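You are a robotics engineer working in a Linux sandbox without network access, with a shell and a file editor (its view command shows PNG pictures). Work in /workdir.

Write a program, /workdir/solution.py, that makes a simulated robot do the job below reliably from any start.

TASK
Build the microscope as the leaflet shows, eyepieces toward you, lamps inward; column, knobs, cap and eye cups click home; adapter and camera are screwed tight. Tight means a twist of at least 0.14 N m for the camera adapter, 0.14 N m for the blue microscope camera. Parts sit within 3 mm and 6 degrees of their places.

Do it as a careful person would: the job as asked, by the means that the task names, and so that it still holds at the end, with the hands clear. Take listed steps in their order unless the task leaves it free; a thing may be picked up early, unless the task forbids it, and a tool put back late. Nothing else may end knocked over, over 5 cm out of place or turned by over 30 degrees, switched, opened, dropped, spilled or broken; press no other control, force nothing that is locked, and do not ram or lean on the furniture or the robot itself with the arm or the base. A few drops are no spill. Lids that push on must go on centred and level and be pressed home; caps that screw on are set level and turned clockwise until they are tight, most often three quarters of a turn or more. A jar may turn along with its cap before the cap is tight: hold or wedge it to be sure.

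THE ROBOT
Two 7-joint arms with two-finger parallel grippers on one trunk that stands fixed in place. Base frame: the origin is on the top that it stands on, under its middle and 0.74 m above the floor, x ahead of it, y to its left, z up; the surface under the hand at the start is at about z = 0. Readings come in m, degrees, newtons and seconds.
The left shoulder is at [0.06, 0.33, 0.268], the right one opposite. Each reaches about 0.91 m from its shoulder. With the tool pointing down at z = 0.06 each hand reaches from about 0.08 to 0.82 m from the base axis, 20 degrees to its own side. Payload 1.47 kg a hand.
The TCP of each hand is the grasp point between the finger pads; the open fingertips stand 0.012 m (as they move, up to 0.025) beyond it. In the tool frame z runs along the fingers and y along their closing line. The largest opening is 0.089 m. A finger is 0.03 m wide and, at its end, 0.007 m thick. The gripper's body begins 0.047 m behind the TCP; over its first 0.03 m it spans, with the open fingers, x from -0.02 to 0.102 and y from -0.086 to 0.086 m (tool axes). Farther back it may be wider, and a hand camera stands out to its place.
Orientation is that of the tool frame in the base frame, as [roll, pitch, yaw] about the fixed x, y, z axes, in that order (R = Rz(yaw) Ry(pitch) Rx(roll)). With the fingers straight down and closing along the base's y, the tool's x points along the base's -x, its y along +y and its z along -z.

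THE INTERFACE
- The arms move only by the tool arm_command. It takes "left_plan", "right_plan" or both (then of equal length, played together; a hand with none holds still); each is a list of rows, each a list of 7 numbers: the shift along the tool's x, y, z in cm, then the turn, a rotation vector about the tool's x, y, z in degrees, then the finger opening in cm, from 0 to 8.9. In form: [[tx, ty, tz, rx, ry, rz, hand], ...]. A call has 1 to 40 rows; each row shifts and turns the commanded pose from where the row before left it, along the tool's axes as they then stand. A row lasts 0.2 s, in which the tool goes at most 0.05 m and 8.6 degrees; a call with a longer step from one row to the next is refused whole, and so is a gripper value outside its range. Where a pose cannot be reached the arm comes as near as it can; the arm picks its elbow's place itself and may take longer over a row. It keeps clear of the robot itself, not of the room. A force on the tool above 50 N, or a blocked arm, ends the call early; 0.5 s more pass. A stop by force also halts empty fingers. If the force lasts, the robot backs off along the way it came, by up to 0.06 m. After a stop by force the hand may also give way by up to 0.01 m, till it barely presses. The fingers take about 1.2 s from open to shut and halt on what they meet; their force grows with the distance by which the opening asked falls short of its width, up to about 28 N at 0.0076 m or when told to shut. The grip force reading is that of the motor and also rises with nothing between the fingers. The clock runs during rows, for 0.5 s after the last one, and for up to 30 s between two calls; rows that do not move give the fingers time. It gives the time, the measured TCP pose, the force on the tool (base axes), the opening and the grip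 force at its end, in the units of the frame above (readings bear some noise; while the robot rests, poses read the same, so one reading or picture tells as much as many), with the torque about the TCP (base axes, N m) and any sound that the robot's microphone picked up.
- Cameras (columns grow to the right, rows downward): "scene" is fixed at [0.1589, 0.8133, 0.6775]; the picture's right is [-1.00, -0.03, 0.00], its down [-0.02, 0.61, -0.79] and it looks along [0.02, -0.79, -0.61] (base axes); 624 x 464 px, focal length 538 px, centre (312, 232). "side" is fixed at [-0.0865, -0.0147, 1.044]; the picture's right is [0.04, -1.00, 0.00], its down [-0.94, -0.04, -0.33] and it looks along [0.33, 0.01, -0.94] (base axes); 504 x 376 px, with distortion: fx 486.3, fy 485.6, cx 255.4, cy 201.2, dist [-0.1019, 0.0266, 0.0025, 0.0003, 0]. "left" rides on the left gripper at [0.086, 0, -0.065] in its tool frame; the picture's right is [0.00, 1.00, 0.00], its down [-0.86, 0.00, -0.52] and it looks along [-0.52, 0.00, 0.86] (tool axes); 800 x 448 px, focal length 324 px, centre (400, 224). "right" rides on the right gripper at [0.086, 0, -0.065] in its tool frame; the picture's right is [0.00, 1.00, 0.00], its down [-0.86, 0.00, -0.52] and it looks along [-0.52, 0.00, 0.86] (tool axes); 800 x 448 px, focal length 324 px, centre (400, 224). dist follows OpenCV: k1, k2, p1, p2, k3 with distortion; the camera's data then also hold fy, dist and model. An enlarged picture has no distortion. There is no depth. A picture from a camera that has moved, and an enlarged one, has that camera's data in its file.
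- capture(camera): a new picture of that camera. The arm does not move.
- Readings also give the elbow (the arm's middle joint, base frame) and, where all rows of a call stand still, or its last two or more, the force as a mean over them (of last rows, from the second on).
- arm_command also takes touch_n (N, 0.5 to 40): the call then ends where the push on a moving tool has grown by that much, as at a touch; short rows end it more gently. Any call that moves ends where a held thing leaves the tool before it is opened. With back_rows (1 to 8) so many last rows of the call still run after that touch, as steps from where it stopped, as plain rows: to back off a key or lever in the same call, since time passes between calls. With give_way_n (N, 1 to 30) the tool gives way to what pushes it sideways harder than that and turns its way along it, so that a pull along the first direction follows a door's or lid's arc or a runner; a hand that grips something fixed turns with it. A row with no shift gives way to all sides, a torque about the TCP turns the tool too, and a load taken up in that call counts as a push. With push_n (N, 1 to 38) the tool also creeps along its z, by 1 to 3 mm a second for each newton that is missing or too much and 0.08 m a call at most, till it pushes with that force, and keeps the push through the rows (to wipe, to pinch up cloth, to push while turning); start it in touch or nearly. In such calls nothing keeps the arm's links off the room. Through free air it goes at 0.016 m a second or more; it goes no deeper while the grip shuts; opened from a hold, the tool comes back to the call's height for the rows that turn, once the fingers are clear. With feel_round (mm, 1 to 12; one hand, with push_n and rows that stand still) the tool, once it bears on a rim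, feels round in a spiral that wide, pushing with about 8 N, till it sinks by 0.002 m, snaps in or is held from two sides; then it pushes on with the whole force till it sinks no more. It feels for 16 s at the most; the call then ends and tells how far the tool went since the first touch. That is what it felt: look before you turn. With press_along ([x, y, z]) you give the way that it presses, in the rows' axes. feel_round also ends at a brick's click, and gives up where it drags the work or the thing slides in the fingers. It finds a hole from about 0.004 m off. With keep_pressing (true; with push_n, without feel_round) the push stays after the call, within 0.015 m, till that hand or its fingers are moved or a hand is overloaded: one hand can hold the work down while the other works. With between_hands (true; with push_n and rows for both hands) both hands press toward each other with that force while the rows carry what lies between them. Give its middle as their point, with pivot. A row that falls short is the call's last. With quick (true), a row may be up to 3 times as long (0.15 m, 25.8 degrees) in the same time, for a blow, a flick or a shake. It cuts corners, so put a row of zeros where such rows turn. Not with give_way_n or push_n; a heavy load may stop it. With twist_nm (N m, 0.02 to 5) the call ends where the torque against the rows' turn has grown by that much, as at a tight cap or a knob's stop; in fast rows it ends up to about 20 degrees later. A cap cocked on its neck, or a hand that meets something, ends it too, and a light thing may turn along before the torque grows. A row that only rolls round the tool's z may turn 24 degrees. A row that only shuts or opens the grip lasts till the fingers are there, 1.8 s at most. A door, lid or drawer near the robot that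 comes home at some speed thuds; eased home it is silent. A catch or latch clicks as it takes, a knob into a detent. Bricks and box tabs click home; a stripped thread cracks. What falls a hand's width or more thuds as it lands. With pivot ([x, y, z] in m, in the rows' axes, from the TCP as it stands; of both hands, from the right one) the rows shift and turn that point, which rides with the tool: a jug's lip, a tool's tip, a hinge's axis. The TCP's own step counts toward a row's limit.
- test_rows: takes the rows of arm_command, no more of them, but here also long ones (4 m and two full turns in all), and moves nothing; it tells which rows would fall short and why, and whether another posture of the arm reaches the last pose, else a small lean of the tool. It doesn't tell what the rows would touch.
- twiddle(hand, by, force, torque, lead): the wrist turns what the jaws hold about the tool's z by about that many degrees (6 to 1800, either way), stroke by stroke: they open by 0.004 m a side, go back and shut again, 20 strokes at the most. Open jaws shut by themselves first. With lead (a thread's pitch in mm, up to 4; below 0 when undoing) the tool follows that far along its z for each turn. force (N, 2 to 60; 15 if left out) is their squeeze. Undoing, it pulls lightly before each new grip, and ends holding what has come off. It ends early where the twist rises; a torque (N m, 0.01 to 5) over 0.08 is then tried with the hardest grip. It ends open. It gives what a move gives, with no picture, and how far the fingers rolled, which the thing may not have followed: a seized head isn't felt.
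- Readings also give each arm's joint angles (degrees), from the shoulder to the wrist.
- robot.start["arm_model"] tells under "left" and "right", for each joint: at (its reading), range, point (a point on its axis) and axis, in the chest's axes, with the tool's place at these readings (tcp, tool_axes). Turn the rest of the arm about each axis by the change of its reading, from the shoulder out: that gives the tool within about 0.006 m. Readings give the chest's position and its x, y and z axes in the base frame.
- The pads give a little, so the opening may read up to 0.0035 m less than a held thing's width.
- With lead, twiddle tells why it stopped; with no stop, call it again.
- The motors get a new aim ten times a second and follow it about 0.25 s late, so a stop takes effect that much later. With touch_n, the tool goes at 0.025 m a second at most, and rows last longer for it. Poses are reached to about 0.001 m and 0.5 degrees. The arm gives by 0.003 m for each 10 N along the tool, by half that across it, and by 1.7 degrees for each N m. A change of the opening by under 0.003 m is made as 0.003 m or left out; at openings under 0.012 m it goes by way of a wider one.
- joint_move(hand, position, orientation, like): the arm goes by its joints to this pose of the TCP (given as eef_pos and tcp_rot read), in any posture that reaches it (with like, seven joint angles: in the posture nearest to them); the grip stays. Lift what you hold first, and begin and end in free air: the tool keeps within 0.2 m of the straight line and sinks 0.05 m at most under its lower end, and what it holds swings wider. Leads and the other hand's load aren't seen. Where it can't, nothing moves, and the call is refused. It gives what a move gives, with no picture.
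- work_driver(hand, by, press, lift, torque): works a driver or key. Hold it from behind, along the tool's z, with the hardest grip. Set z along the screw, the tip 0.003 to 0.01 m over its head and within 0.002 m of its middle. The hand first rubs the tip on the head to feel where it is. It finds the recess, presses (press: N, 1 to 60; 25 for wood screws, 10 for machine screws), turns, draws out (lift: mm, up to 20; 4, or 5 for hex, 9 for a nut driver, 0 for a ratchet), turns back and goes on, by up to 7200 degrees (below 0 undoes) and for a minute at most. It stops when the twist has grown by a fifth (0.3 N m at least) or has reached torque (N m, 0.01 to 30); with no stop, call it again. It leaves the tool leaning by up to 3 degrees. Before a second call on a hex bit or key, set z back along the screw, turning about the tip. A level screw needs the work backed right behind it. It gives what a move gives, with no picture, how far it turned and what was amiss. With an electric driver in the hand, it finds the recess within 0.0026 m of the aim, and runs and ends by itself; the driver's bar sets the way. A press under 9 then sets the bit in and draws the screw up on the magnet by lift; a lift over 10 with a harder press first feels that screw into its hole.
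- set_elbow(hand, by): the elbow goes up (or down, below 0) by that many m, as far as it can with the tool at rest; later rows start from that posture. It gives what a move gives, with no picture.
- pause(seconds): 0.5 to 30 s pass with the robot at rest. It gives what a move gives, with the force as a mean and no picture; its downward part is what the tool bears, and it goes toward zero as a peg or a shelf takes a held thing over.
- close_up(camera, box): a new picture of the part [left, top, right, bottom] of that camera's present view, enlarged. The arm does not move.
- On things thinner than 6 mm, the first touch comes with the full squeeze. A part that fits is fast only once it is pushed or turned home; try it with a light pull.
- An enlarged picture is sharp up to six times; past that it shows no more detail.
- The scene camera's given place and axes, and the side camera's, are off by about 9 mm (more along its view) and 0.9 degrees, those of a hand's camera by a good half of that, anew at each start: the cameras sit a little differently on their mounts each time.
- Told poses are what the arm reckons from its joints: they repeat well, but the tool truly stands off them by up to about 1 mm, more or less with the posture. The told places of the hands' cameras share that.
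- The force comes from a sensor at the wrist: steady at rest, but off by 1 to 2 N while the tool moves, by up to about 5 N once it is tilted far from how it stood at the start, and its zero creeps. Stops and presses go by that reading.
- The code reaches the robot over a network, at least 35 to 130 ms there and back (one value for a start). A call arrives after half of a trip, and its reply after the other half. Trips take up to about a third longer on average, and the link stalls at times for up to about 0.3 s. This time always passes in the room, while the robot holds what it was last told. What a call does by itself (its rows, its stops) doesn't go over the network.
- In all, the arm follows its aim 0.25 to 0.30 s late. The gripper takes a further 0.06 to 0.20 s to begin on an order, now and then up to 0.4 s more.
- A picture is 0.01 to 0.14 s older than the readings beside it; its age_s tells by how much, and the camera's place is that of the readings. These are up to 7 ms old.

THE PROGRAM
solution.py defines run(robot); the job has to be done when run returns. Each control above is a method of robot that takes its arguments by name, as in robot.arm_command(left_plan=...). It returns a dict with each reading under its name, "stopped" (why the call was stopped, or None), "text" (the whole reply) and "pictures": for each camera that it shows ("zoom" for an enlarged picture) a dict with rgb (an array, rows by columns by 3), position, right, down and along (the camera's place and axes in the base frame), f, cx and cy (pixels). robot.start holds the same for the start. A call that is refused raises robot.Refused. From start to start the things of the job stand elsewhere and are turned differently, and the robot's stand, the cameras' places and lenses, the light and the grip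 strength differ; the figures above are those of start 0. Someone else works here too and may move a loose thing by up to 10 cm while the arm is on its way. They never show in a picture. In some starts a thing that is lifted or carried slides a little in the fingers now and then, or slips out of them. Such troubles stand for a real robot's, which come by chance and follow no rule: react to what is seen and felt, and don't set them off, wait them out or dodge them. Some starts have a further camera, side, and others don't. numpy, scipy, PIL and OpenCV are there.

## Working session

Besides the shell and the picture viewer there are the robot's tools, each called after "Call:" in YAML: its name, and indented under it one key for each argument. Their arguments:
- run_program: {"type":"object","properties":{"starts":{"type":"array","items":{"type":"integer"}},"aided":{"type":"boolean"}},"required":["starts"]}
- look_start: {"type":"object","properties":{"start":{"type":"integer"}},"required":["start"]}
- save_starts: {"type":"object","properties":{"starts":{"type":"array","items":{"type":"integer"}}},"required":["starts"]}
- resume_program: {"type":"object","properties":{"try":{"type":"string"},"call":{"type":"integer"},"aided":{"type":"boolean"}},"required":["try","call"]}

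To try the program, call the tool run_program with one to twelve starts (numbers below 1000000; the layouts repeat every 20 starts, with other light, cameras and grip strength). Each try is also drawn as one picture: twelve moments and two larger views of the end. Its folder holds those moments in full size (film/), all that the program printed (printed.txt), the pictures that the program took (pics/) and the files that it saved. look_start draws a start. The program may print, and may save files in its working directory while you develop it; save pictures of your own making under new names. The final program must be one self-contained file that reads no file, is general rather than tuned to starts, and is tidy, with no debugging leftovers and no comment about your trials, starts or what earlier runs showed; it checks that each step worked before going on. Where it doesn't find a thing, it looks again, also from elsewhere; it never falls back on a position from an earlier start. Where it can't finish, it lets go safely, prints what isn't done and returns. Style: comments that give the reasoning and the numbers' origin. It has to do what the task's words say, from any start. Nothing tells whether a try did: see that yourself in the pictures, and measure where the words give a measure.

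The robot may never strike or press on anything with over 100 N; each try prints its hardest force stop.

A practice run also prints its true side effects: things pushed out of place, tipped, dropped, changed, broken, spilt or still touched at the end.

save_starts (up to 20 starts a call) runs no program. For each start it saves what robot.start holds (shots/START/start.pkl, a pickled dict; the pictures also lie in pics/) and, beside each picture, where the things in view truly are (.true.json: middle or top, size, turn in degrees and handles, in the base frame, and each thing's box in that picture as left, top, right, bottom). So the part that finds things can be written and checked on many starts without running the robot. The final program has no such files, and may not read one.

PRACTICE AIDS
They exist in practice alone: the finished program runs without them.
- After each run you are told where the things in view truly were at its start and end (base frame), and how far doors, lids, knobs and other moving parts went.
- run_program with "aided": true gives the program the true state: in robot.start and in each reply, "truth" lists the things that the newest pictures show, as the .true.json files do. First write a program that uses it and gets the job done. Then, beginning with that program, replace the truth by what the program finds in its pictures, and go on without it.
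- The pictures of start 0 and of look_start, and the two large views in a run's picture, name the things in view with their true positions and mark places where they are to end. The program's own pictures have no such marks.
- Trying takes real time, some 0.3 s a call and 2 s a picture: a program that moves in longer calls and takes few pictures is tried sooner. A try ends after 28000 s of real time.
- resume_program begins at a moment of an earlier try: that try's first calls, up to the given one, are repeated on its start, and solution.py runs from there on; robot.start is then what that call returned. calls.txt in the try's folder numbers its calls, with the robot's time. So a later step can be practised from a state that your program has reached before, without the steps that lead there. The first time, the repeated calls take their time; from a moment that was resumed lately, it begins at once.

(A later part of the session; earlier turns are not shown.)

View /workdir/pics/a.png

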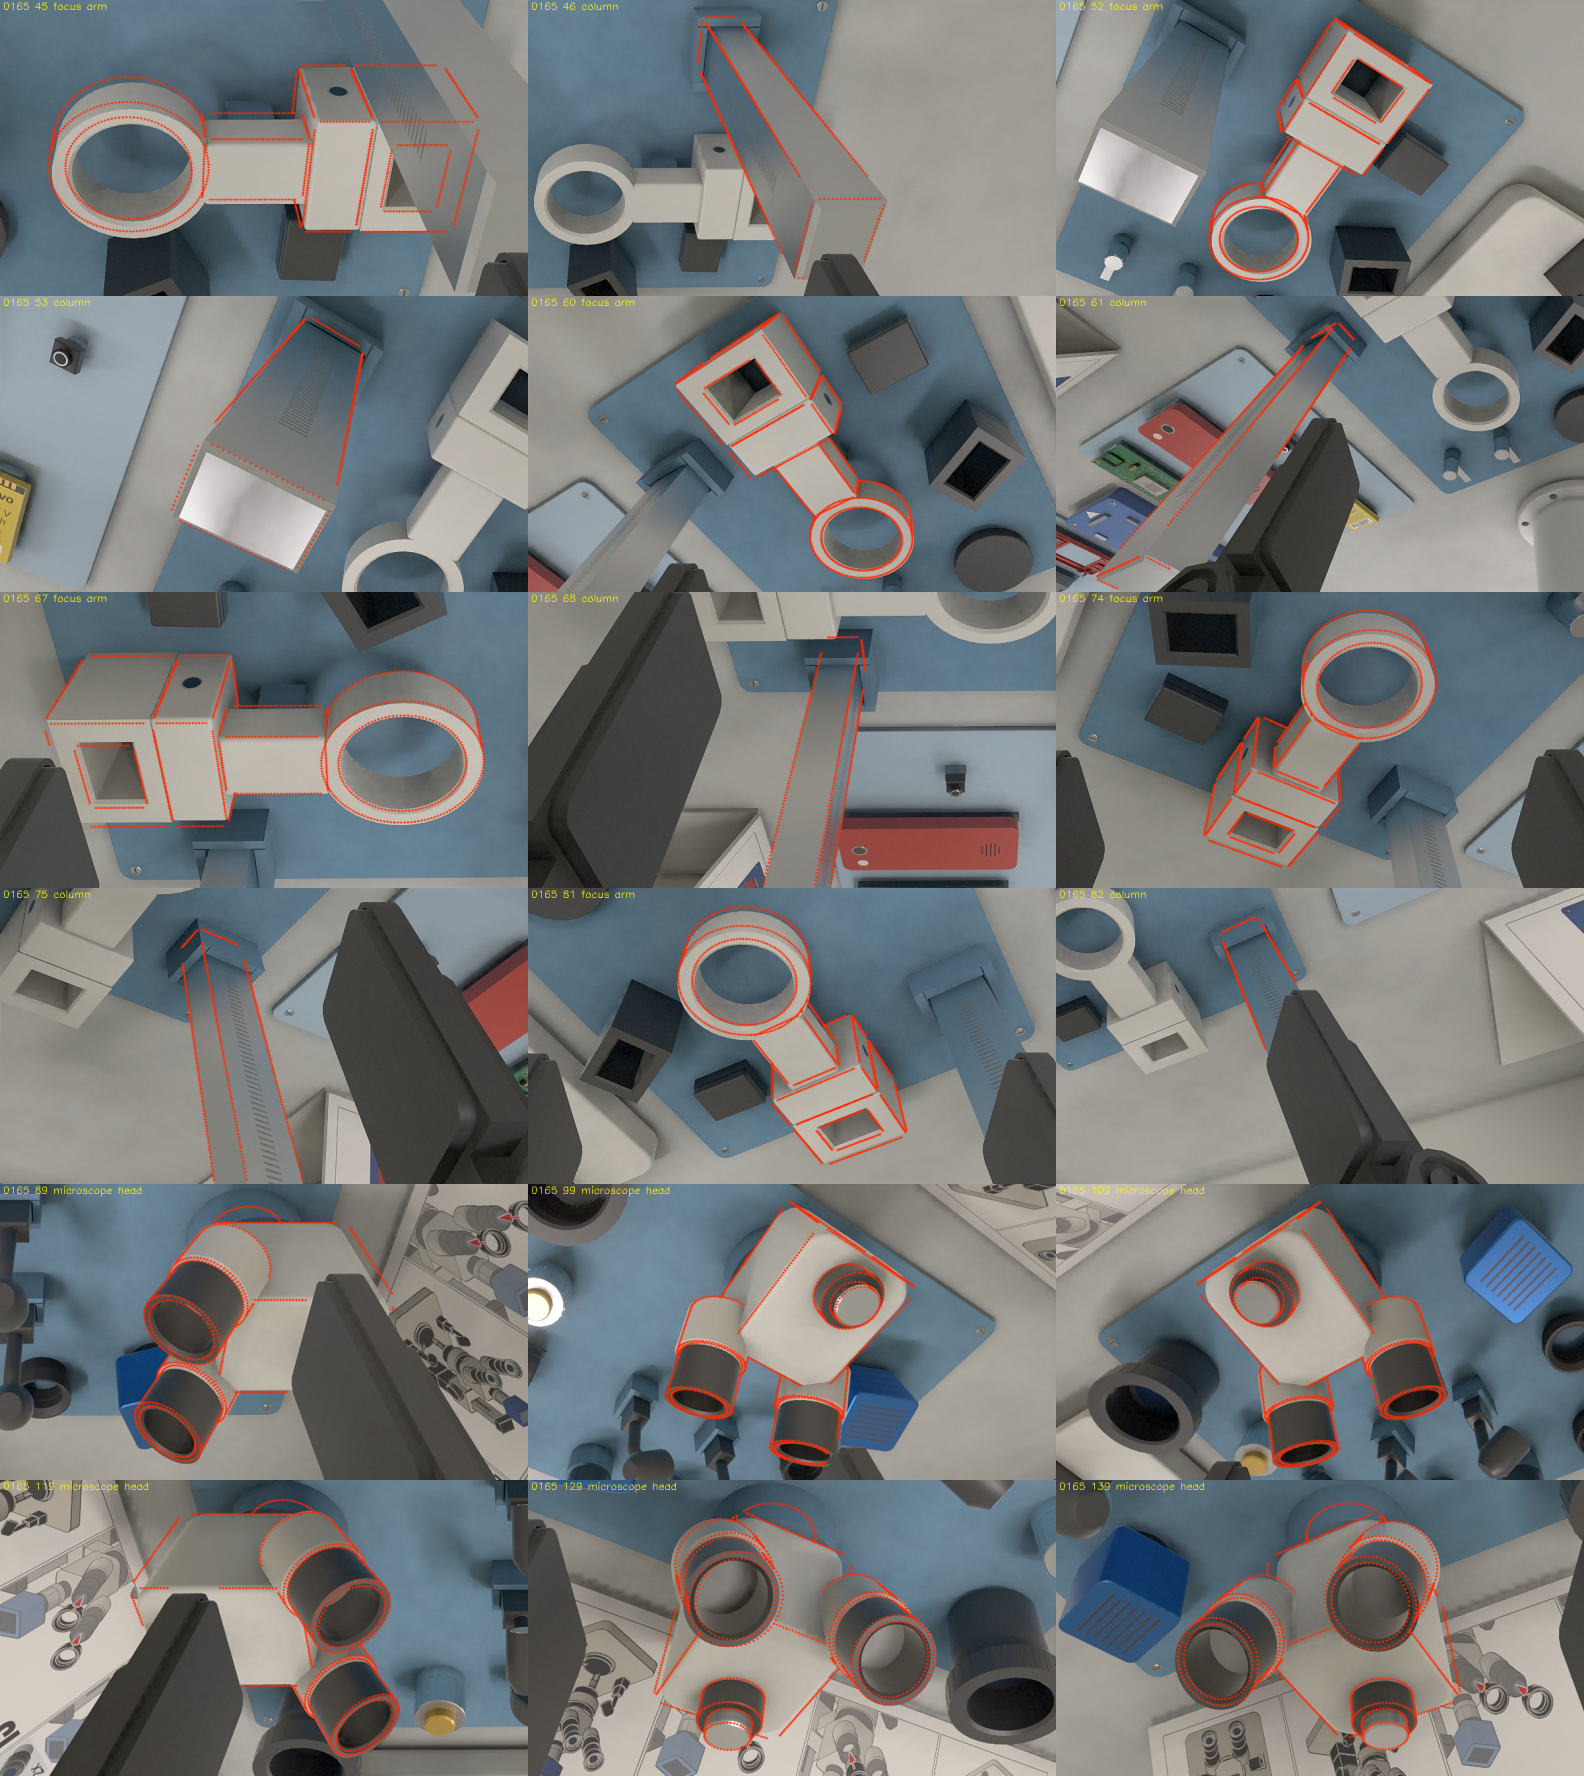

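```bash
cd /workdir; wc -l src/*.py dev/*.py; cat src/p1_frames.py src/p2_shapes.py
```

```text
    70 src/p1_frames.py
   219 src/p2_shapes.py
   105 src/p3_kit.py
   222 src/p4_arm.py
   133 src/p5_vision.py
   123 src/p6_search.py
   206 src/p7_bench.py
   295 src/p8_job.py
     9 dev/b.py
    45 dev/dims.py
    50 dev/e1.py
    11 dev/k2.py
    17 dev/k3.py
    20 dev/k4.py
    10 dev/k5.py
    15 dev/k6.py
     5 dev/k7.py
    30 dev/kin.py
    96 dev/lib0.py
    19 dev/m1.py
    28 dev/m2.py
    19 dev/m3.py
    21 dev/m4.py
    11 dev/m5.py
    15 dev/m6.py
    43 dev/m7.py
    18 dev/m8.py
   135 dev/meas.py
    65 dev/mock.py
    14 dev/mont.py
    33 dev/off.py
     6 dev/t.py
     9 dev/t1.py
    27 dev/t2.py
    15 dev/t3.py
     9 dev/t4.py
     7 dev/t5.py
     5 dev/t6.py
     3 dev/t7.py
   106 dev/w.py
    67 dev/x0.py
    16 dev/x1.py
    53 dev/x2.py
    71 dev/x3.py
  2496 total
import functools
import itertools
import re

import cv2
import numpy as np
from scipy.spatial.transform import Rotation

# ----------------------------------------------------------------------------------------
# Frames. Lengths are in mm and angles in degrees throughout; a pose is a 4 x 4 matrix.
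# ----------------------------------------------------------------------------------------


def shift(x=0.0, y=0.0, z=0.0):
    pose = np.eye(4)
    pose[:3, 3] = x, y, z
    return pose


def turn(x=0.0, y=0.0, z=0.0):
    """The turn by this rotation vector."""
    pose = np.eye(4)
    pose[:3, :3] = cv2.Rodrigues(np.radians([x, y, z]))[0]
    return pose


def twist(six):
    """A shift followed by a turn, from their six numbers."""
    pose = turn(*six[3:])
    pose[:3, 3] = six[:3]
    return pose


def untwist(pose):
    return np.r_[pose[:3, 3], Rotation.from_matrix(pose[:3, :3]).as_rotvec(degrees=True)]


def inv(pose):
    return np.linalg.inv(pose)


def apply(pose, points):
    return np.asarray(points, float) @ pose[:3, :3].T + pose[:3, 3]


def norm(vectors):
    return np.linalg.norm(vectors, axis=-1)


def heading(pose):
    return np.degrees(np.arctan2(pose[1, 0], pose[0, 0]))


def lean(pose):
    """How far the pose's z stands from the vertical."""
    return np.degrees(np.arccos(np.clip(pose[2, 2], -1, 1)))


def wrap(angle, period=360.0):
    return (angle + period / 2) % period - period / 2


def facing_down(yaw=0.0):
    """The tool with its fingers straight down and its camera on the side that yaw points to."""
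    return turn(z=yaw) @ turn(x=180)


class Failure(Exception):
    """A step didn't work. The message says what was seen or felt."""


# ----------------------------------------------------------------------------------------
# Shapes. One description of each thing serves to find it in pictures, to tell what it
# hides, and to keep the hand clear of it.
# ----------------------------------------------------------------------------------------

DARK, PALE, BLUE, GOLD, SHINY = range(5)   # a shiny thing has no colour of its own


def line(start, end, spacing):
    """Points along a line, short of its corners, each with the line's direction."""
    start, way = np.array(start, float), np.subtract(end, start)
    count = int(norm(way) / spacing) + 2
    share = 0.06 + 0.88 * (np.arange(count) + 0.5) / count
    return np.hstack([start + share[:, None] * way, np.tile(way / norm(way), (count, 1))])


def circle(radius, z, spacing):
    angle = np.linspace(0, 2 * np.pi, int(2 * np.pi * radius / spacing) + 6, endpoint=False)
    cos, sin, zero = np.cos(angle), np.sin(angle), np.zeros(len(angle))
    return np.c_[radius * cos, radius * sin, zero + z, -sin, cos, zero]


class Shape:
    """A piece of a thing, placed at `at` in the thing's frame. Without a tone it's only an
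    obstacle; with `edges` off it has edges too round or too buried to measure by."""
    solid = True

    def __init__(self, tone=None, at=np.eye(4), edges=True):
        self.tone, self.at, self.back = tone, at, inv(at)
        self.edges = edges and tone is not None


class Box(Shape):
    def __init__(self, x, y, z, *tone, **options):
        """Each size is (from, to), or one number for a width about zero."""
        super().__init__(*tone, **options)
        self.low, self.high = np.array([(-s / 2, s / 2) if np.isscalar(s) else s for s in (x, y, z)], float).T
        self.middle = (self.low + self.high) / 2

    def outline(self, eye, spacing):
        lines = []
        for axis in range(3):
            for sides in ((0, 0, 0), (0, 0, 1), (0, 1, 0), (0, 1, 1)):
                start = np.where(np.roll(sides, axis), self.high, self.low)
                end = np.where(np.arange(3) == axis, self.high, start)
                lines.append(line(start, end, spacing))
        return np.vstack(lines)

    def skin(self, spacing):
        ticks = [np.linspace(a, b, int((b - a) / spacing) + 2) for a, b in zip(self.low, self.high)]
        grid = np.stack(np.meshgrid(*ticks), -1).reshape(-1, 3)
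        return grid[((grid == self.low) | (grid == self.high)).any(1)]

    def crosses(self, eye, rays, inset):
        rays = np.where(np.abs(rays) < 1e-9, 1e-9, rays)
        a, b = (self.low + inset - eye) / rays, (self.high - inset - eye) / rays
        enter, leave = np.minimum(a, b).max(1), np.maximum(a, b).min(1)
        return (enter < leave) & (enter < 1) & (leave > 0)

    def distance(self, points):
        beyond = np.maximum(self.low - points, points - self.high)
        return norm(np.maximum(beyond, 0)) + np.minimum(beyond.max(1), 0)


class Round(Shape):
    def __init__(self, radius, z, *tone, bore=0.0, **options):
        """A cylinder about z, or a cone where radius is a pair. A bore is a hole in its top."""
        super().__init__(*tone, **options)
        self.radii, self.z = np.broadcast_to(np.array(radius, float), 2), np.array(z, float)
        self.bore, self.middle = bore, np.array([0, 0, np.mean(z)])

    def radius(self, z):
        return self.radii[0] + (self.radii[1] - self.radii[0]) * (z - self.z[0]) / (self.z[1] - self.z[0])

    def outline(self, eye, spacing):
        lines = [circle(r, z, spacing) for r, z in zip(self.radii, self.z)]
        if self.bore:
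            lines.append(circle(self.bore, self.z[1], spacing))
        graze = self.radius(eye[2]) / max(norm(eye[:2]), 1e-9)
        if abs(graze) < 1:   # the two lines along which the view grazes the wall
            for angle in np.arctan2(eye[1], eye[0]) + np.array([1, -1]) * np.arccos(graze):
                ends = np.c_[self.radii * np.cos(angle), self.radii * np.sin(angle), self.z]
                lines.append(line(*ends, spacing))
        return np.vstack(lines)

    def skin(self, spacing):
        rings = [(self.radius(z), z) for z in np.linspace(*self.z, int(np.ptp(self.z) / spacing) + 2)]
        rings += [(r, z) for edge, z in zip(self.radii, self.z)
                  for r in np.arange(self.bore + spacing / 2, edge, spacing)]
        return np.vstack([circle(r, z, spacing)[:, :3] for r, z in rings])

    def crosses(self, eye, rays, inset):
        rays = np.where(np.abs(rays) < 1e-9, 1e-9, rays)
        a, b = (self.z[0] + inset - eye[2]) / rays[:, 2], (self.z[1] - inset - eye[2]) / rays[:, 2]
        enter, leave = np.clip(np.minimum(a, b), 0, 1), np.clip(np.maximum(a, b), 0, 1)
        nearest = np.clip(-(rays[:, :2] @ eye[:2]) / (rays[:, :2] ** 2).sum(1), enter, leave)
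        points = eye + np.stack([enter, nearest, leave])[..., None] * rays
        return (enter < leave) & (norm(points[..., :2]) < self.radius(points[..., 2]) - inset).any(0)

    def distance(self, points):
        z = points[:, 2]
        beyond = np.c_[norm(points[:, :2]) - self.radius(np.clip(z, *self.z)),
                       np.maximum(self.z[0] - z, z - self.z[1])]
        return norm(np.maximum(beyond, 0)) + np.minimum(beyond.max(1), 0)


class Rim(Shape):
    """An edge on a face, such as a hole's mouth: round (a radius) or square (two widths)."""
    solid = False

    def __init__(self, size, z, at=np.eye(4)):
        super().__init__(SHINY, at)
        self.size, self.z = size, z

    def outline(self, eye, spacing):
        if np.isscalar(self.size):
            return circle(self.size, self.z, spacing)
        corners = np.c_[np.array([(1, 1), (-1, 1), (-1, -1), (1, -1)]) * self.size / 2, np.full(4, self.z)]
        return np.vstack([line(corners[i - 1], corners[i], spacing) for i in range(4)])


class Stroke(Shape):
    """A single straight edge."""
    solid = False

    def __init__(self, start, end):
        super().__init__(SHINY)
        self.ends = start, end

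    def outline(self, eye, spacing):
        return line(*self.ends, spacing)


class Model:
    """Shapes that belong together. All points are given in the model's own frame."""

    def __init__(self, *shapes):
        self.shapes = shapes
        self.solids = [shape for shape in shapes if shape.solid]
        if self.solids:
            skin = self.skin(8)
            self.middle = (skin.min(0) + skin.max(0)) / 2
            self.radius = norm(skin - self.middle).max()

    def skin(self, spacing):
        """Points all over it, and one inside each of its shapes."""
        return np.vstack([apply(shape.at, [*shape.skin(spacing), shape.middle]) for shape in self.solids])

    def hides(self, eye, points, inset=0.25):
        """Which points it hides. The inset keeps its own edges in view; below zero it widens."""
        hidden = np.zeros(len(points), bool)
        for shape in self.solids:
            hidden |= shape.crosses(apply(shape.back, eye), (points - eye) @ shape.at[:3, :3], inset)
        return hidden

    def outline(self, eye, spacing):
        """The edges seen from eye: points, and their directions."""
        points, ways = [], []
        for shape in self.shapes:
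            if shape.edges:
                edge = shape.outline(apply(shape.back, eye), spacing)
                points.append(apply(shape.at, edge[:, :3]))
                ways.append(edge[:, 3:] @ shape.at[:3, :3].T)
        points, ways = np.vstack(points), np.vstack(ways)
        seen = ~self.hides(eye, points)
        return points[seen], ways[seen]

    def distance(self, points):
        return np.min([shape.distance(apply(shape.back, points)) for shape in self.solids], axis=0)


def clearance(points, bodies, least=20.0):
    """The least distance from these points to any of these (model, pose) pairs, up to `least`."""
    for model, pose in bodies:
        local = apply(inv(pose), points)
        near = local[norm(local - model.middle) < model.radius + least]
        if len(near):
            least = min(least, model.distance(near).min())
    return least


# ----------------------------------------------------------------------------------------
# The gripper, in the tool frame. Sizes are from the robot's data and from close-ups.
# ----------------------------------------------------------------------------------------

WIDE_OPEN = 88.9
PAD = 15.5   # half a finger's width
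# The hand's camera as it is told: right along the tool's y, looking 31 degrees off its z.
MOUNT = shift(86.2, 0, -65) @ turn(y=-31.16) @ turn(z=90)


def tool_behind(picture):
    """The tool's pose, from where a hand camera's picture is told to have been taken."""
    camera = shift(*(1000 * np.array(picture["position"])))
    camera[:3, :3] = Rotation.from_matrix(np.c_[picture["right"], picture["down"], picture["along"]]).as_matrix()
    return camera @ inv(MOUNT)


def fingertip(opening):
    """How far the tips stand beyond the TCP. Each finger swings on a link 55 mm long, which
    stands 35.5 mm outward and 42 mm forward when the hand is wide open."""
    return 10.4 + np.sqrt(55 ** 2 - (35.465 - (WIDE_OPEN - opening) / 2) ** 2) - 42.04


def fingers(opening):
    tip, pad = fingertip(opening), opening / 2
    return Model(*[Box(2 * PAD, (pad, pad + thick), (tip - back, tip - front), at=turn(z=side))
                   for side in (0, 180) for thick, front, back in ((7, 0, 17), (14, 17, 50))])


def palm(opening):
    """All of the hand that lies behind its fingers."""
    links = [Box(36, (max(opening / 2 - 5, 0), opening / 2 + 41), (-95, fingertip(opening) - 50), at=turn(z=side))
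             for side in (0, 180)]
    return Model(*links,
                 Box(40, 110, (-77, -47)), Box(76, 110, (-200, -77)), Box((-56, -20), 44, (-125, -79)),
                 Box((66, 104), 44, (-95, -54)), Box((38, 80), 16, (-130, -80)))   # camera and its rod
```

```bash
cd /workdir; cat src/p3_kit.py src/p4_arm.py
```

```text
# ----------------------------------------------------------------------------------------
# The kit. Sizes were measured from close-ups; how the parts go together is the leaflet's.
# A part's frame has its origin under its axis, z up and x as the built microscope's,
# whose x runs from the stage to the column.
# ----------------------------------------------------------------------------------------

TRAY = 4.0   # the trays' thickness


class Grasp:
    """A way to take a part: the tool's pose in the part's frame, and the width between the pads."""

    def __init__(self, yaw, width, tips, pad_x, tilt):
        # A leaning finger is raised till its lower corner is where its tip would be.
        tips += PAD * abs(np.sin(np.radians(tilt)))
        self.tool = shift(z=tips) @ facing_down(yaw) @ shift(pad_x) @ turn(y=tilt) @ shift(z=-fingertip(width))
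        self.width, self.lean = width, abs(tilt)


def grasps(yaws, width, tips, pad_x=0, leans=(0,)):
    """The fingertips go down to the height `tips`, and stand pad_x toward the camera's side."""
    return [Grasp(yaw, width, tips, pad_x, tilt) for yaw in yaws for tilt in leans]


class Kind:
    def __init__(self, name, shapes, grasps=(), repeat=360, stand=0.0, holder=(), sunk=0, way=(0, 0, 1)):
        self.name, self.model, self.grasps = name, Model(*shapes), grasps
        self.repeat = repeat                    # it is the same again after this turn; 0 if round
        self.stand = TRAY + stand               # its origin's height as it's laid out
        self.holder = Model(*holder) if holder else None
        self.sunk = sunk                        # how deep it stands in its holder
        self.way = np.array(way, float)         # the way out of its seat

    def turns(self):
        return range(0, 360, self.repeat or 30)


ANY_WAY = range(0, 360, 30)
LEANS = (0, 10, -10, 18, -18)

BASE = Kind("base", [
    Box((-90, 140), 170, (-24, 0), PALE, edges=False),
    Round(34, (0, 4), edges=False), Rim(34, 4), Rim(34, 0), Rim(29.3, 0), Rim(29.3, 2.8),
    Box(36.6, 46.6, (0, 26), DARK, at=shift(113)),
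    *[Box(24.5, 18.5, (0, 18), DARK, at=shift(-6, y)) for y in (68, -68)],
    *[Round(7, (0, 10), SHINY, at=shift(38, y)) for y in (34, -34)]], stand=20)

PLATE = Kind("stage plate", [Round(29, (0, 10), DARK)], grasps(ANY_WAY, 58, 5), repeat=0)

CLIP = Kind("stage clip", [
    Round(3, (0, 8), SHINY), Round(6.5, (8, 25), SHINY), Box((-30, -5), 7, (9.3, 10.3), SHINY)],
    grasps(ANY_WAY, 13, 12, leans=LEANS), stand=2, holder=[Round(7, (-2, 8))], sunk=8)

COLUMN = Kind("column", [Box(20, 30, (0, 178), SHINY)], grasps((0, 180), 30, 138), repeat=180,
              holder=[Box(30, 40, (0, 24))], sunk=26)

SPACER = Kind("height spacer", [Box(34, 44, (0, 42), DARK), Rim((23, 33), 42)],
              grasps((0, 180), 44, 20, 15, [-26, -32]) + grasps((90, 270), 34, 20, 20, [-26, -32]), repeat=180)

ARM = Kind("focus arm", [
    Box(40, 54, (0, 44), PALE), Rim((22.6, 32.6), 44), Box((-42, -20), 54, (0, 44), PALE),
    Box((-83, -42), 30, (19, 38), PALE), Round(32, (19, 38), PALE, bore=25.2, at=shift(-113))],
    grasps([180], 54, 22, 35))

CAP = Kind("column cap", [Box(28, 38, (0, 14), DARK)], grasps((0, 180), 38, 2.5) + grasps((90, 270), 28, 2.5), repeat=180)

# A knob's origin is the middle of its inner face, and its pin points along -x.
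KNOB = Kind("focus knob", [Round(17, (0, 17.5), DARK, at=turn(y=90)), Round(2.5, (-10.5, 0), SHINY, at=turn(y=90))],
            grasps([0], 34, -6, PAD + 1.5), stand=17, holder=[Box((0, 17), 30, (-17, -9))], sunk=10, way=(1, 0, 0))

# A lamp shines along -x.
LAMP_HEAD = shift(1.5, 0, 77.2) @ turn(y=53)
LAMP = Kind("spot lamp", [
    Box(12, 18, (0, 36), DARK), Round(3.8, (36, 68), DARK),
    Round(10, (-26, -6), DARK, at=LAMP_HEAD), Round((10, 5.9), (-6, 0), DARK, at=LAMP_HEAD)],
    grasps([0], 20, 52, -6), holder=[Box(18.6, 26.8, (0, 19.6))], sunk=20)

OBJECTIVE = Kind("objective lens", [Round(24, (0, 42), DARK), Round(29, (42, 52), DARK, bore=21)],
                 grasps(ANY_WAY, 58, 43.5), repeat=0)

TUBES = [shift(-50.4, y, 91.3) @ turn(y=-35) for y in (30, -30)]   # their mouths
PORT = shift(21, 0, 84)
HEAD = Kind("microscope head", [
    Round(20, (0, 21), DARK), Box((-26.2, 38.4), 55.4, (23.3, 73.5), PALE),
    Round(12.5, (-10.5, 0), DARK, at=PORT), Round(8.8, (0, 5.7), SHINY, at=PORT),
    *[shape for at in TUBES for shape in (Round(15.2, (-23, 0), DARK, bore=13, at=at),
                                          Round(16.7, (-48.6, -23), PALE, at=at))]],
    grasps([0], 55.4, 40, 17), stand=2, holder=[Round(29.7, (-2, 20.6))], sunk=22)

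ADAPTER = Kind("camera adapter", [Round(15, (0, 26), SHINY), Round(9, (26, 32), GOLD)],
               grasps(ANY_WAY, 30, 6), repeat=0)

CAMERA = Kind("microscope camera", [Round(15, (0, 8), SHINY), Box(41, 41, (8, 42), BLUE)],
              grasps((0, 90, 180, 270), 41, 16), repeat=90)

EYEPIECE = Kind("eyepiece", [Round(11.6, (0, 21), SHINY), Round(15, (21, 42), DARK), Round(12, (42, 49), DARK, bore=9)],
                grasps(ANY_WAY, 30, 24), repeat=0, stand=1, holder=[Round(17, (-1, 21))], sunk=22)

CUP = Kind("eye cup", [Round(16, (0, 6), DARK, bore=12.5), Round(18, (6, 18), DARK, bore=15)],
           grasps(ANY_WAY, 36, 3), repeat=0)

# In the order of the search: what is large or plain to tell comes first, and masks its place.
KIT = [BASE, ARM, HEAD, OBJECTIVE, PLATE, COLUMN, CAMERA, SPACER, CAP, ADAPTER,
       LAMP, LAMP, EYEPIECE, EYEPIECE, CUP, CUP, KNOB, KNOB, CLIP, CLIP]

# ----------------------------------------------------------------------------------------
# The arms.
# ----------------------------------------------------------------------------------------

GIVE_ALONG, GIVE_ACROSS = 0.3, 0.15   # mm for each newton on the tool, from the robot's data


class Kinematics:
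    """One arm's chain, from the robot's own arm model. It serves to choose postures: left to
    itself the arm lets its elbow drift outward, and nothing keeps that off the walls."""

    def __init__(self, model, chest):
        self.zero = np.array(model["at"], float)
        self.range = np.array(model["range"], float)
        self.points = apply(chest, 1000 * np.array(model["point"]))
        axes = np.array(model["axis"], float) @ chest[:3, :3].T
        self.axes = axes / norm(axes)[:, None]
        tool = shift(*(1000 * np.array(model["tcp"])))
        tool[:3, :3] = Rotation.from_matrix(np.array(model["tool_axes"]).T).as_matrix()
        self.tool = chest @ tool
        self.shoulder = self.points[0]
        self.side = np.sign(self.shoulder[1])
        self.neighbour = np.full((1, 3), np.inf)   # the other arm's bones, as it is parked

    def forward(self, joints):
        """The tool's pose, and a point and the direction of each joint's axis."""
        pose, points, axes = np.eye(4), [], []
        for point, axis, angle in zip(self.points, self.axes, joints - self.zero):
            points.append(apply(pose, point))
            axes.append(pose[:3, :3] @ axis)
            step = turn(*(axis * angle))
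            step[:3, 3] = point - step[:3, :3] @ point
            pose = pose @ step
        return pose @ self.tool, np.array(points), np.array(axes)

    def solve(self, goal, seed):
        """Joint angles for this pose, with the upper arm's roll kept as in seed; or None."""
        joints, free = np.array(seed, float), [0, 1, 3, 4, 5, 6]
        for _ in range(40):
            pose, points, axes = self.forward(joints)
            # A radian counts like 200 mm, about the hand's length.
            error = np.r_[goal[:3, 3] - pose[:3, 3], 200 * np.radians(untwist(goal @ inv(pose))[3:])]
            if norm(error) < 0.2:
                joints = np.where(self.range[:, 0] < -170, wrap(joints), joints)
                inside = (joints > self.range[:, 0] + 1) & (joints < self.range[:, 1] - 1)
                return joints if inside.all() else None
            rates = np.vstack([np.cross(axes, pose[:3, 3] - points).T, 200 * axes.T])[:, free]
            step = np.degrees(np.linalg.solve(rates.T @ rates + 25 * np.eye(6), rates.T @ error))
            joints[free] += step * min(1, 25 / np.abs(step).max())
        return None

    def bones(self, joints):
        """Points along the middle of the arm, from its foot to the hand's palm."""
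        pose, points, _ = self.forward(joints)
        corners = [self.shoulder * (1, 1, 0), *points[[1, 3, 5, 6]], apply(pose, (0, 0, -60))]
        return np.vstack([np.linspace(a, b, 8) for a, b in zip(corners, corners[1:])])

    def stroke(self, joints):
        """How far the last joint can still turn the tool clockwise."""
        return self.range[6, 1] - joints[6] * np.sign(self.axes[6] @ self.tool[:3, 2])

    def strain(self, joints):
        """How ill a posture suits: joints near their ends, links (some 130 mm thick) near the
        other arm, the elbow near the post between the arms or out toward the wall on the right."""
        room = np.minimum(joints - self.range[:, 0], self.range[:, 1] - joints)
        elbow = self.forward(joints)[1][3]
        too_near = [190 - norm(self.bones(joints)[:, None] - self.neighbour).min(), 200 - norm(elbow[:2]),
                    self.shoulder[1] - elbow[1] if self.side < 0 else 0]
        return (4 * np.sum(np.clip(1 - room / 25, 0, None) ** 2) + np.sum((np.clip(too_near, 0, None) / 15) ** 2)
                + (joints[2] / 60) ** 2)

    def posture(self, goals):
        """The best posture that reaches all of these poses one after the other:
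        (its strain, the joint angles at each), or None."""
        reach = goals[0][:2, 3] - self.shoulder[:2]
        bearing = np.degrees(np.arctan2(reach[1], reach[0])) * self.axes[0, 2]
        best = None
        for roll in (0, -20, 20, -40, 40):
            joints = np.array([bearing - roll, -10, roll, 130, 0, 55, 0.0])
            pose, _, axes = self.forward(joints)
            joints[6] = wrap(heading(goals[0]) - heading(pose)) * np.sign(axes[6, 2])
            found = []
            for goal in goals:
                joints = self.solve(goal, joints)
                if joints is None or joints[5] < 5:   # the wrist stays bent the usual way
                    break
                found.append(joints)
            else:
                if np.abs(np.diff(found + found[-1:], axis=0)).max() < 90:
                    strain = max(self.strain(joints) for joints in found)
                    if best is None or strain < best[0]:
                        best = strain, found
        return best


class Link:
    """The robot, its latest readings, and all that it has heard."""

    def __init__(self, robot):
        self.robot, self.readings, self.sounds = robot, dict(robot.start), []

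    def call(self, control, **arguments):
        try:
            reply = getattr(self.robot, control)(**arguments)
        except self.robot.Refused as refusal:
            raise Failure(f"{control} was refused: {refusal}") from None
        self.readings.update(reply)
        self.sounds += re.findall("snap|pop|thud", str(reply.get("heard")))
        return reply


class Hand:
    def __init__(self, link, name):
        self.link, self.name = link, name
        chest = shift(*(1000 * np.array(link.readings["chest position"])))
        chest[:3, :3] = np.array(link.readings["chest axes"]).T
        self.chain = Kinematics(link.readings["arm_model"][name], chest)
        picture = link.readings["pictures"][name]
        self.focal, self.half = picture["f"], np.array([picture["cx"], picture["cy"]])
        self.opening = WIDE_OPEN     # what the fingers were last told
        self.mount = MOUNT           # its camera in the tool frame, till that is measured
        self.offsets = [np.zeros(3)]   # by how much its readings stood off its camera's
        self.part, self.hold = None, None   # what it holds, and that part's pose in the tool frame

    def reading(self, key):
        return np.array(self.link.readings[f"{self.name}_{key}"], float)

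    @property
    def pose(self):
        pose = shift(*(1000 * self.reading("eef_pos") - np.median(self.offsets[-9:], axis=0)))
        pose[:3, :3] = Rotation.from_euler("xyz", self.reading("tcp_rot"), degrees=True).as_matrix()
        return pose

    @property
    def width(self):
        return 1000 * float(self.reading("gripper_width"))

    @property
    def joints(self):
        return self.reading("joint angles")

    @property
    def force(self):
        return self.reading("contact_force")

    def rows(self, steps):
        return [[*map(float, np.r_[step[:3] / 10, step[3:]]), self.opening / 10] for step in np.array(steps, float)]

    def send(self, steps, **options):
        """Plays steps (six numbers each, in the tool's axes). Gives why they were stopped, if they were."""
        rows = self.rows(steps)
        for first in range(0, len(rows), 40):
            stopped = self.link.call("arm_command", **{f"{self.name}_plan": rows[first:first + 40]}, **options)["stopped"]
            if stopped and "left the tool" in stopped:
                raise Failure("it slipped out of the fingers")
            if stopped:
                return stopped
        return None

    def nudge(self, way, lengths, **options):
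        """Goes along a way given in the base frame, by rows of these lengths."""
        along = self.pose[:3, :3].T @ way
        return self.send([np.r_[along * length, 0, 0, 0] for length in [*lengths, 0, 0]], **options)

    def rest(self, rows=3, **options):
        return self.send(np.zeros((rows, 6)), **options)

    def move(self, *goals, stride=30.0, **options):
        """Goes along straight lines through these poses. The steps count from the measured
        pose, so the arm's steady lag behind its aim drops out."""
        steps, pose = [], self.pose
        for goal in goals:
            way = untwist(inv(pose) @ goal)
            count = int(max(norm(way[:3]) / stride, norm(way[3:5]) / 6, norm(way[3:]) / 8)) + 1
            along = [pose @ twist(way * i / count) for i in range(count + 1)]
            steps += [untwist(inv(a) @ b) for a, b in zip(along, along[1:])]
            pose = goal
        return self.send(steps + [np.zeros(6)] * 2, **options)

    def reach(self, *goals, within=0.4, **options):
        """A move through free air that has to arrive."""
        for _ in range(2):
            stopped = self.move(*goals, **options)
            miss = untwist(inv(goals[-1]) @ self.pose)
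            if stopped or norm(miss[:3]) > 8 or norm(miss[3:]) > 4:
                raise Failure(f"the {self.name} hand fell {norm(miss[:3]):.0f} mm short ({stopped})")
            if norm(miss[:3]) < within and norm(miss[3:]) < 0.5 + within:
                break
            goals = goals[-1:]

    def swing(self, goal, joints):
        """Goes to a pose by the joints. Gives False if the robot refuses that."""
        angles = Rotation.from_matrix(goal[:3, :3]).as_euler("xyz", degrees=True)
        try:
            reply = self.link.call("joint_move", hand=self.name, position=(goal[:3, 3] / 1000).tolist(),
                                   orientation=angles.tolist(), like=joints.tolist())
        except Failure:
            return False
        if reply["stopped"]:
            raise Failure(f"the {self.name} arm was stopped on its way ({reply['stopped']})")
        return True

    def grip(self, opening):
        self.opening = float(np.clip(opening, 0, WIDE_OPEN))
        return self.rest(1)

    def look(self, points=None):
        """A picture; where points are given, one enlarged to the part that holds them."""
        if points is None:
            picture = self.link.call("capture", camera=self.name)["pictures"][self.name]
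        else:
            seen = apply(inv(self.pose @ self.mount), points)
            pixels = np.clip(seen[:, :2] / np.maximum(seen[:, 2:], 1) * self.focal, -self.half, self.half)
            low, high = pixels.min(0), pixels.max(0)
            half = self.half * np.clip(((high - low) / self.half).max() / 2 + 0.05, 1 / 6, 1)   # sharp up to 6 times
            middle = self.half + np.clip((low + high) / 2, half - self.half, self.half - half)
            box = [int(round(side)) for side in (*(middle - half), *(middle + half))]
            picture = self.link.call("close_up", camera=self.name, box=box)["pictures"]["zoom"]
        shot = Shot(picture, self)
        self.offsets.append(1000 * self.reading("eef_pos") - shot.tool[:3, 3])
        return shot
```

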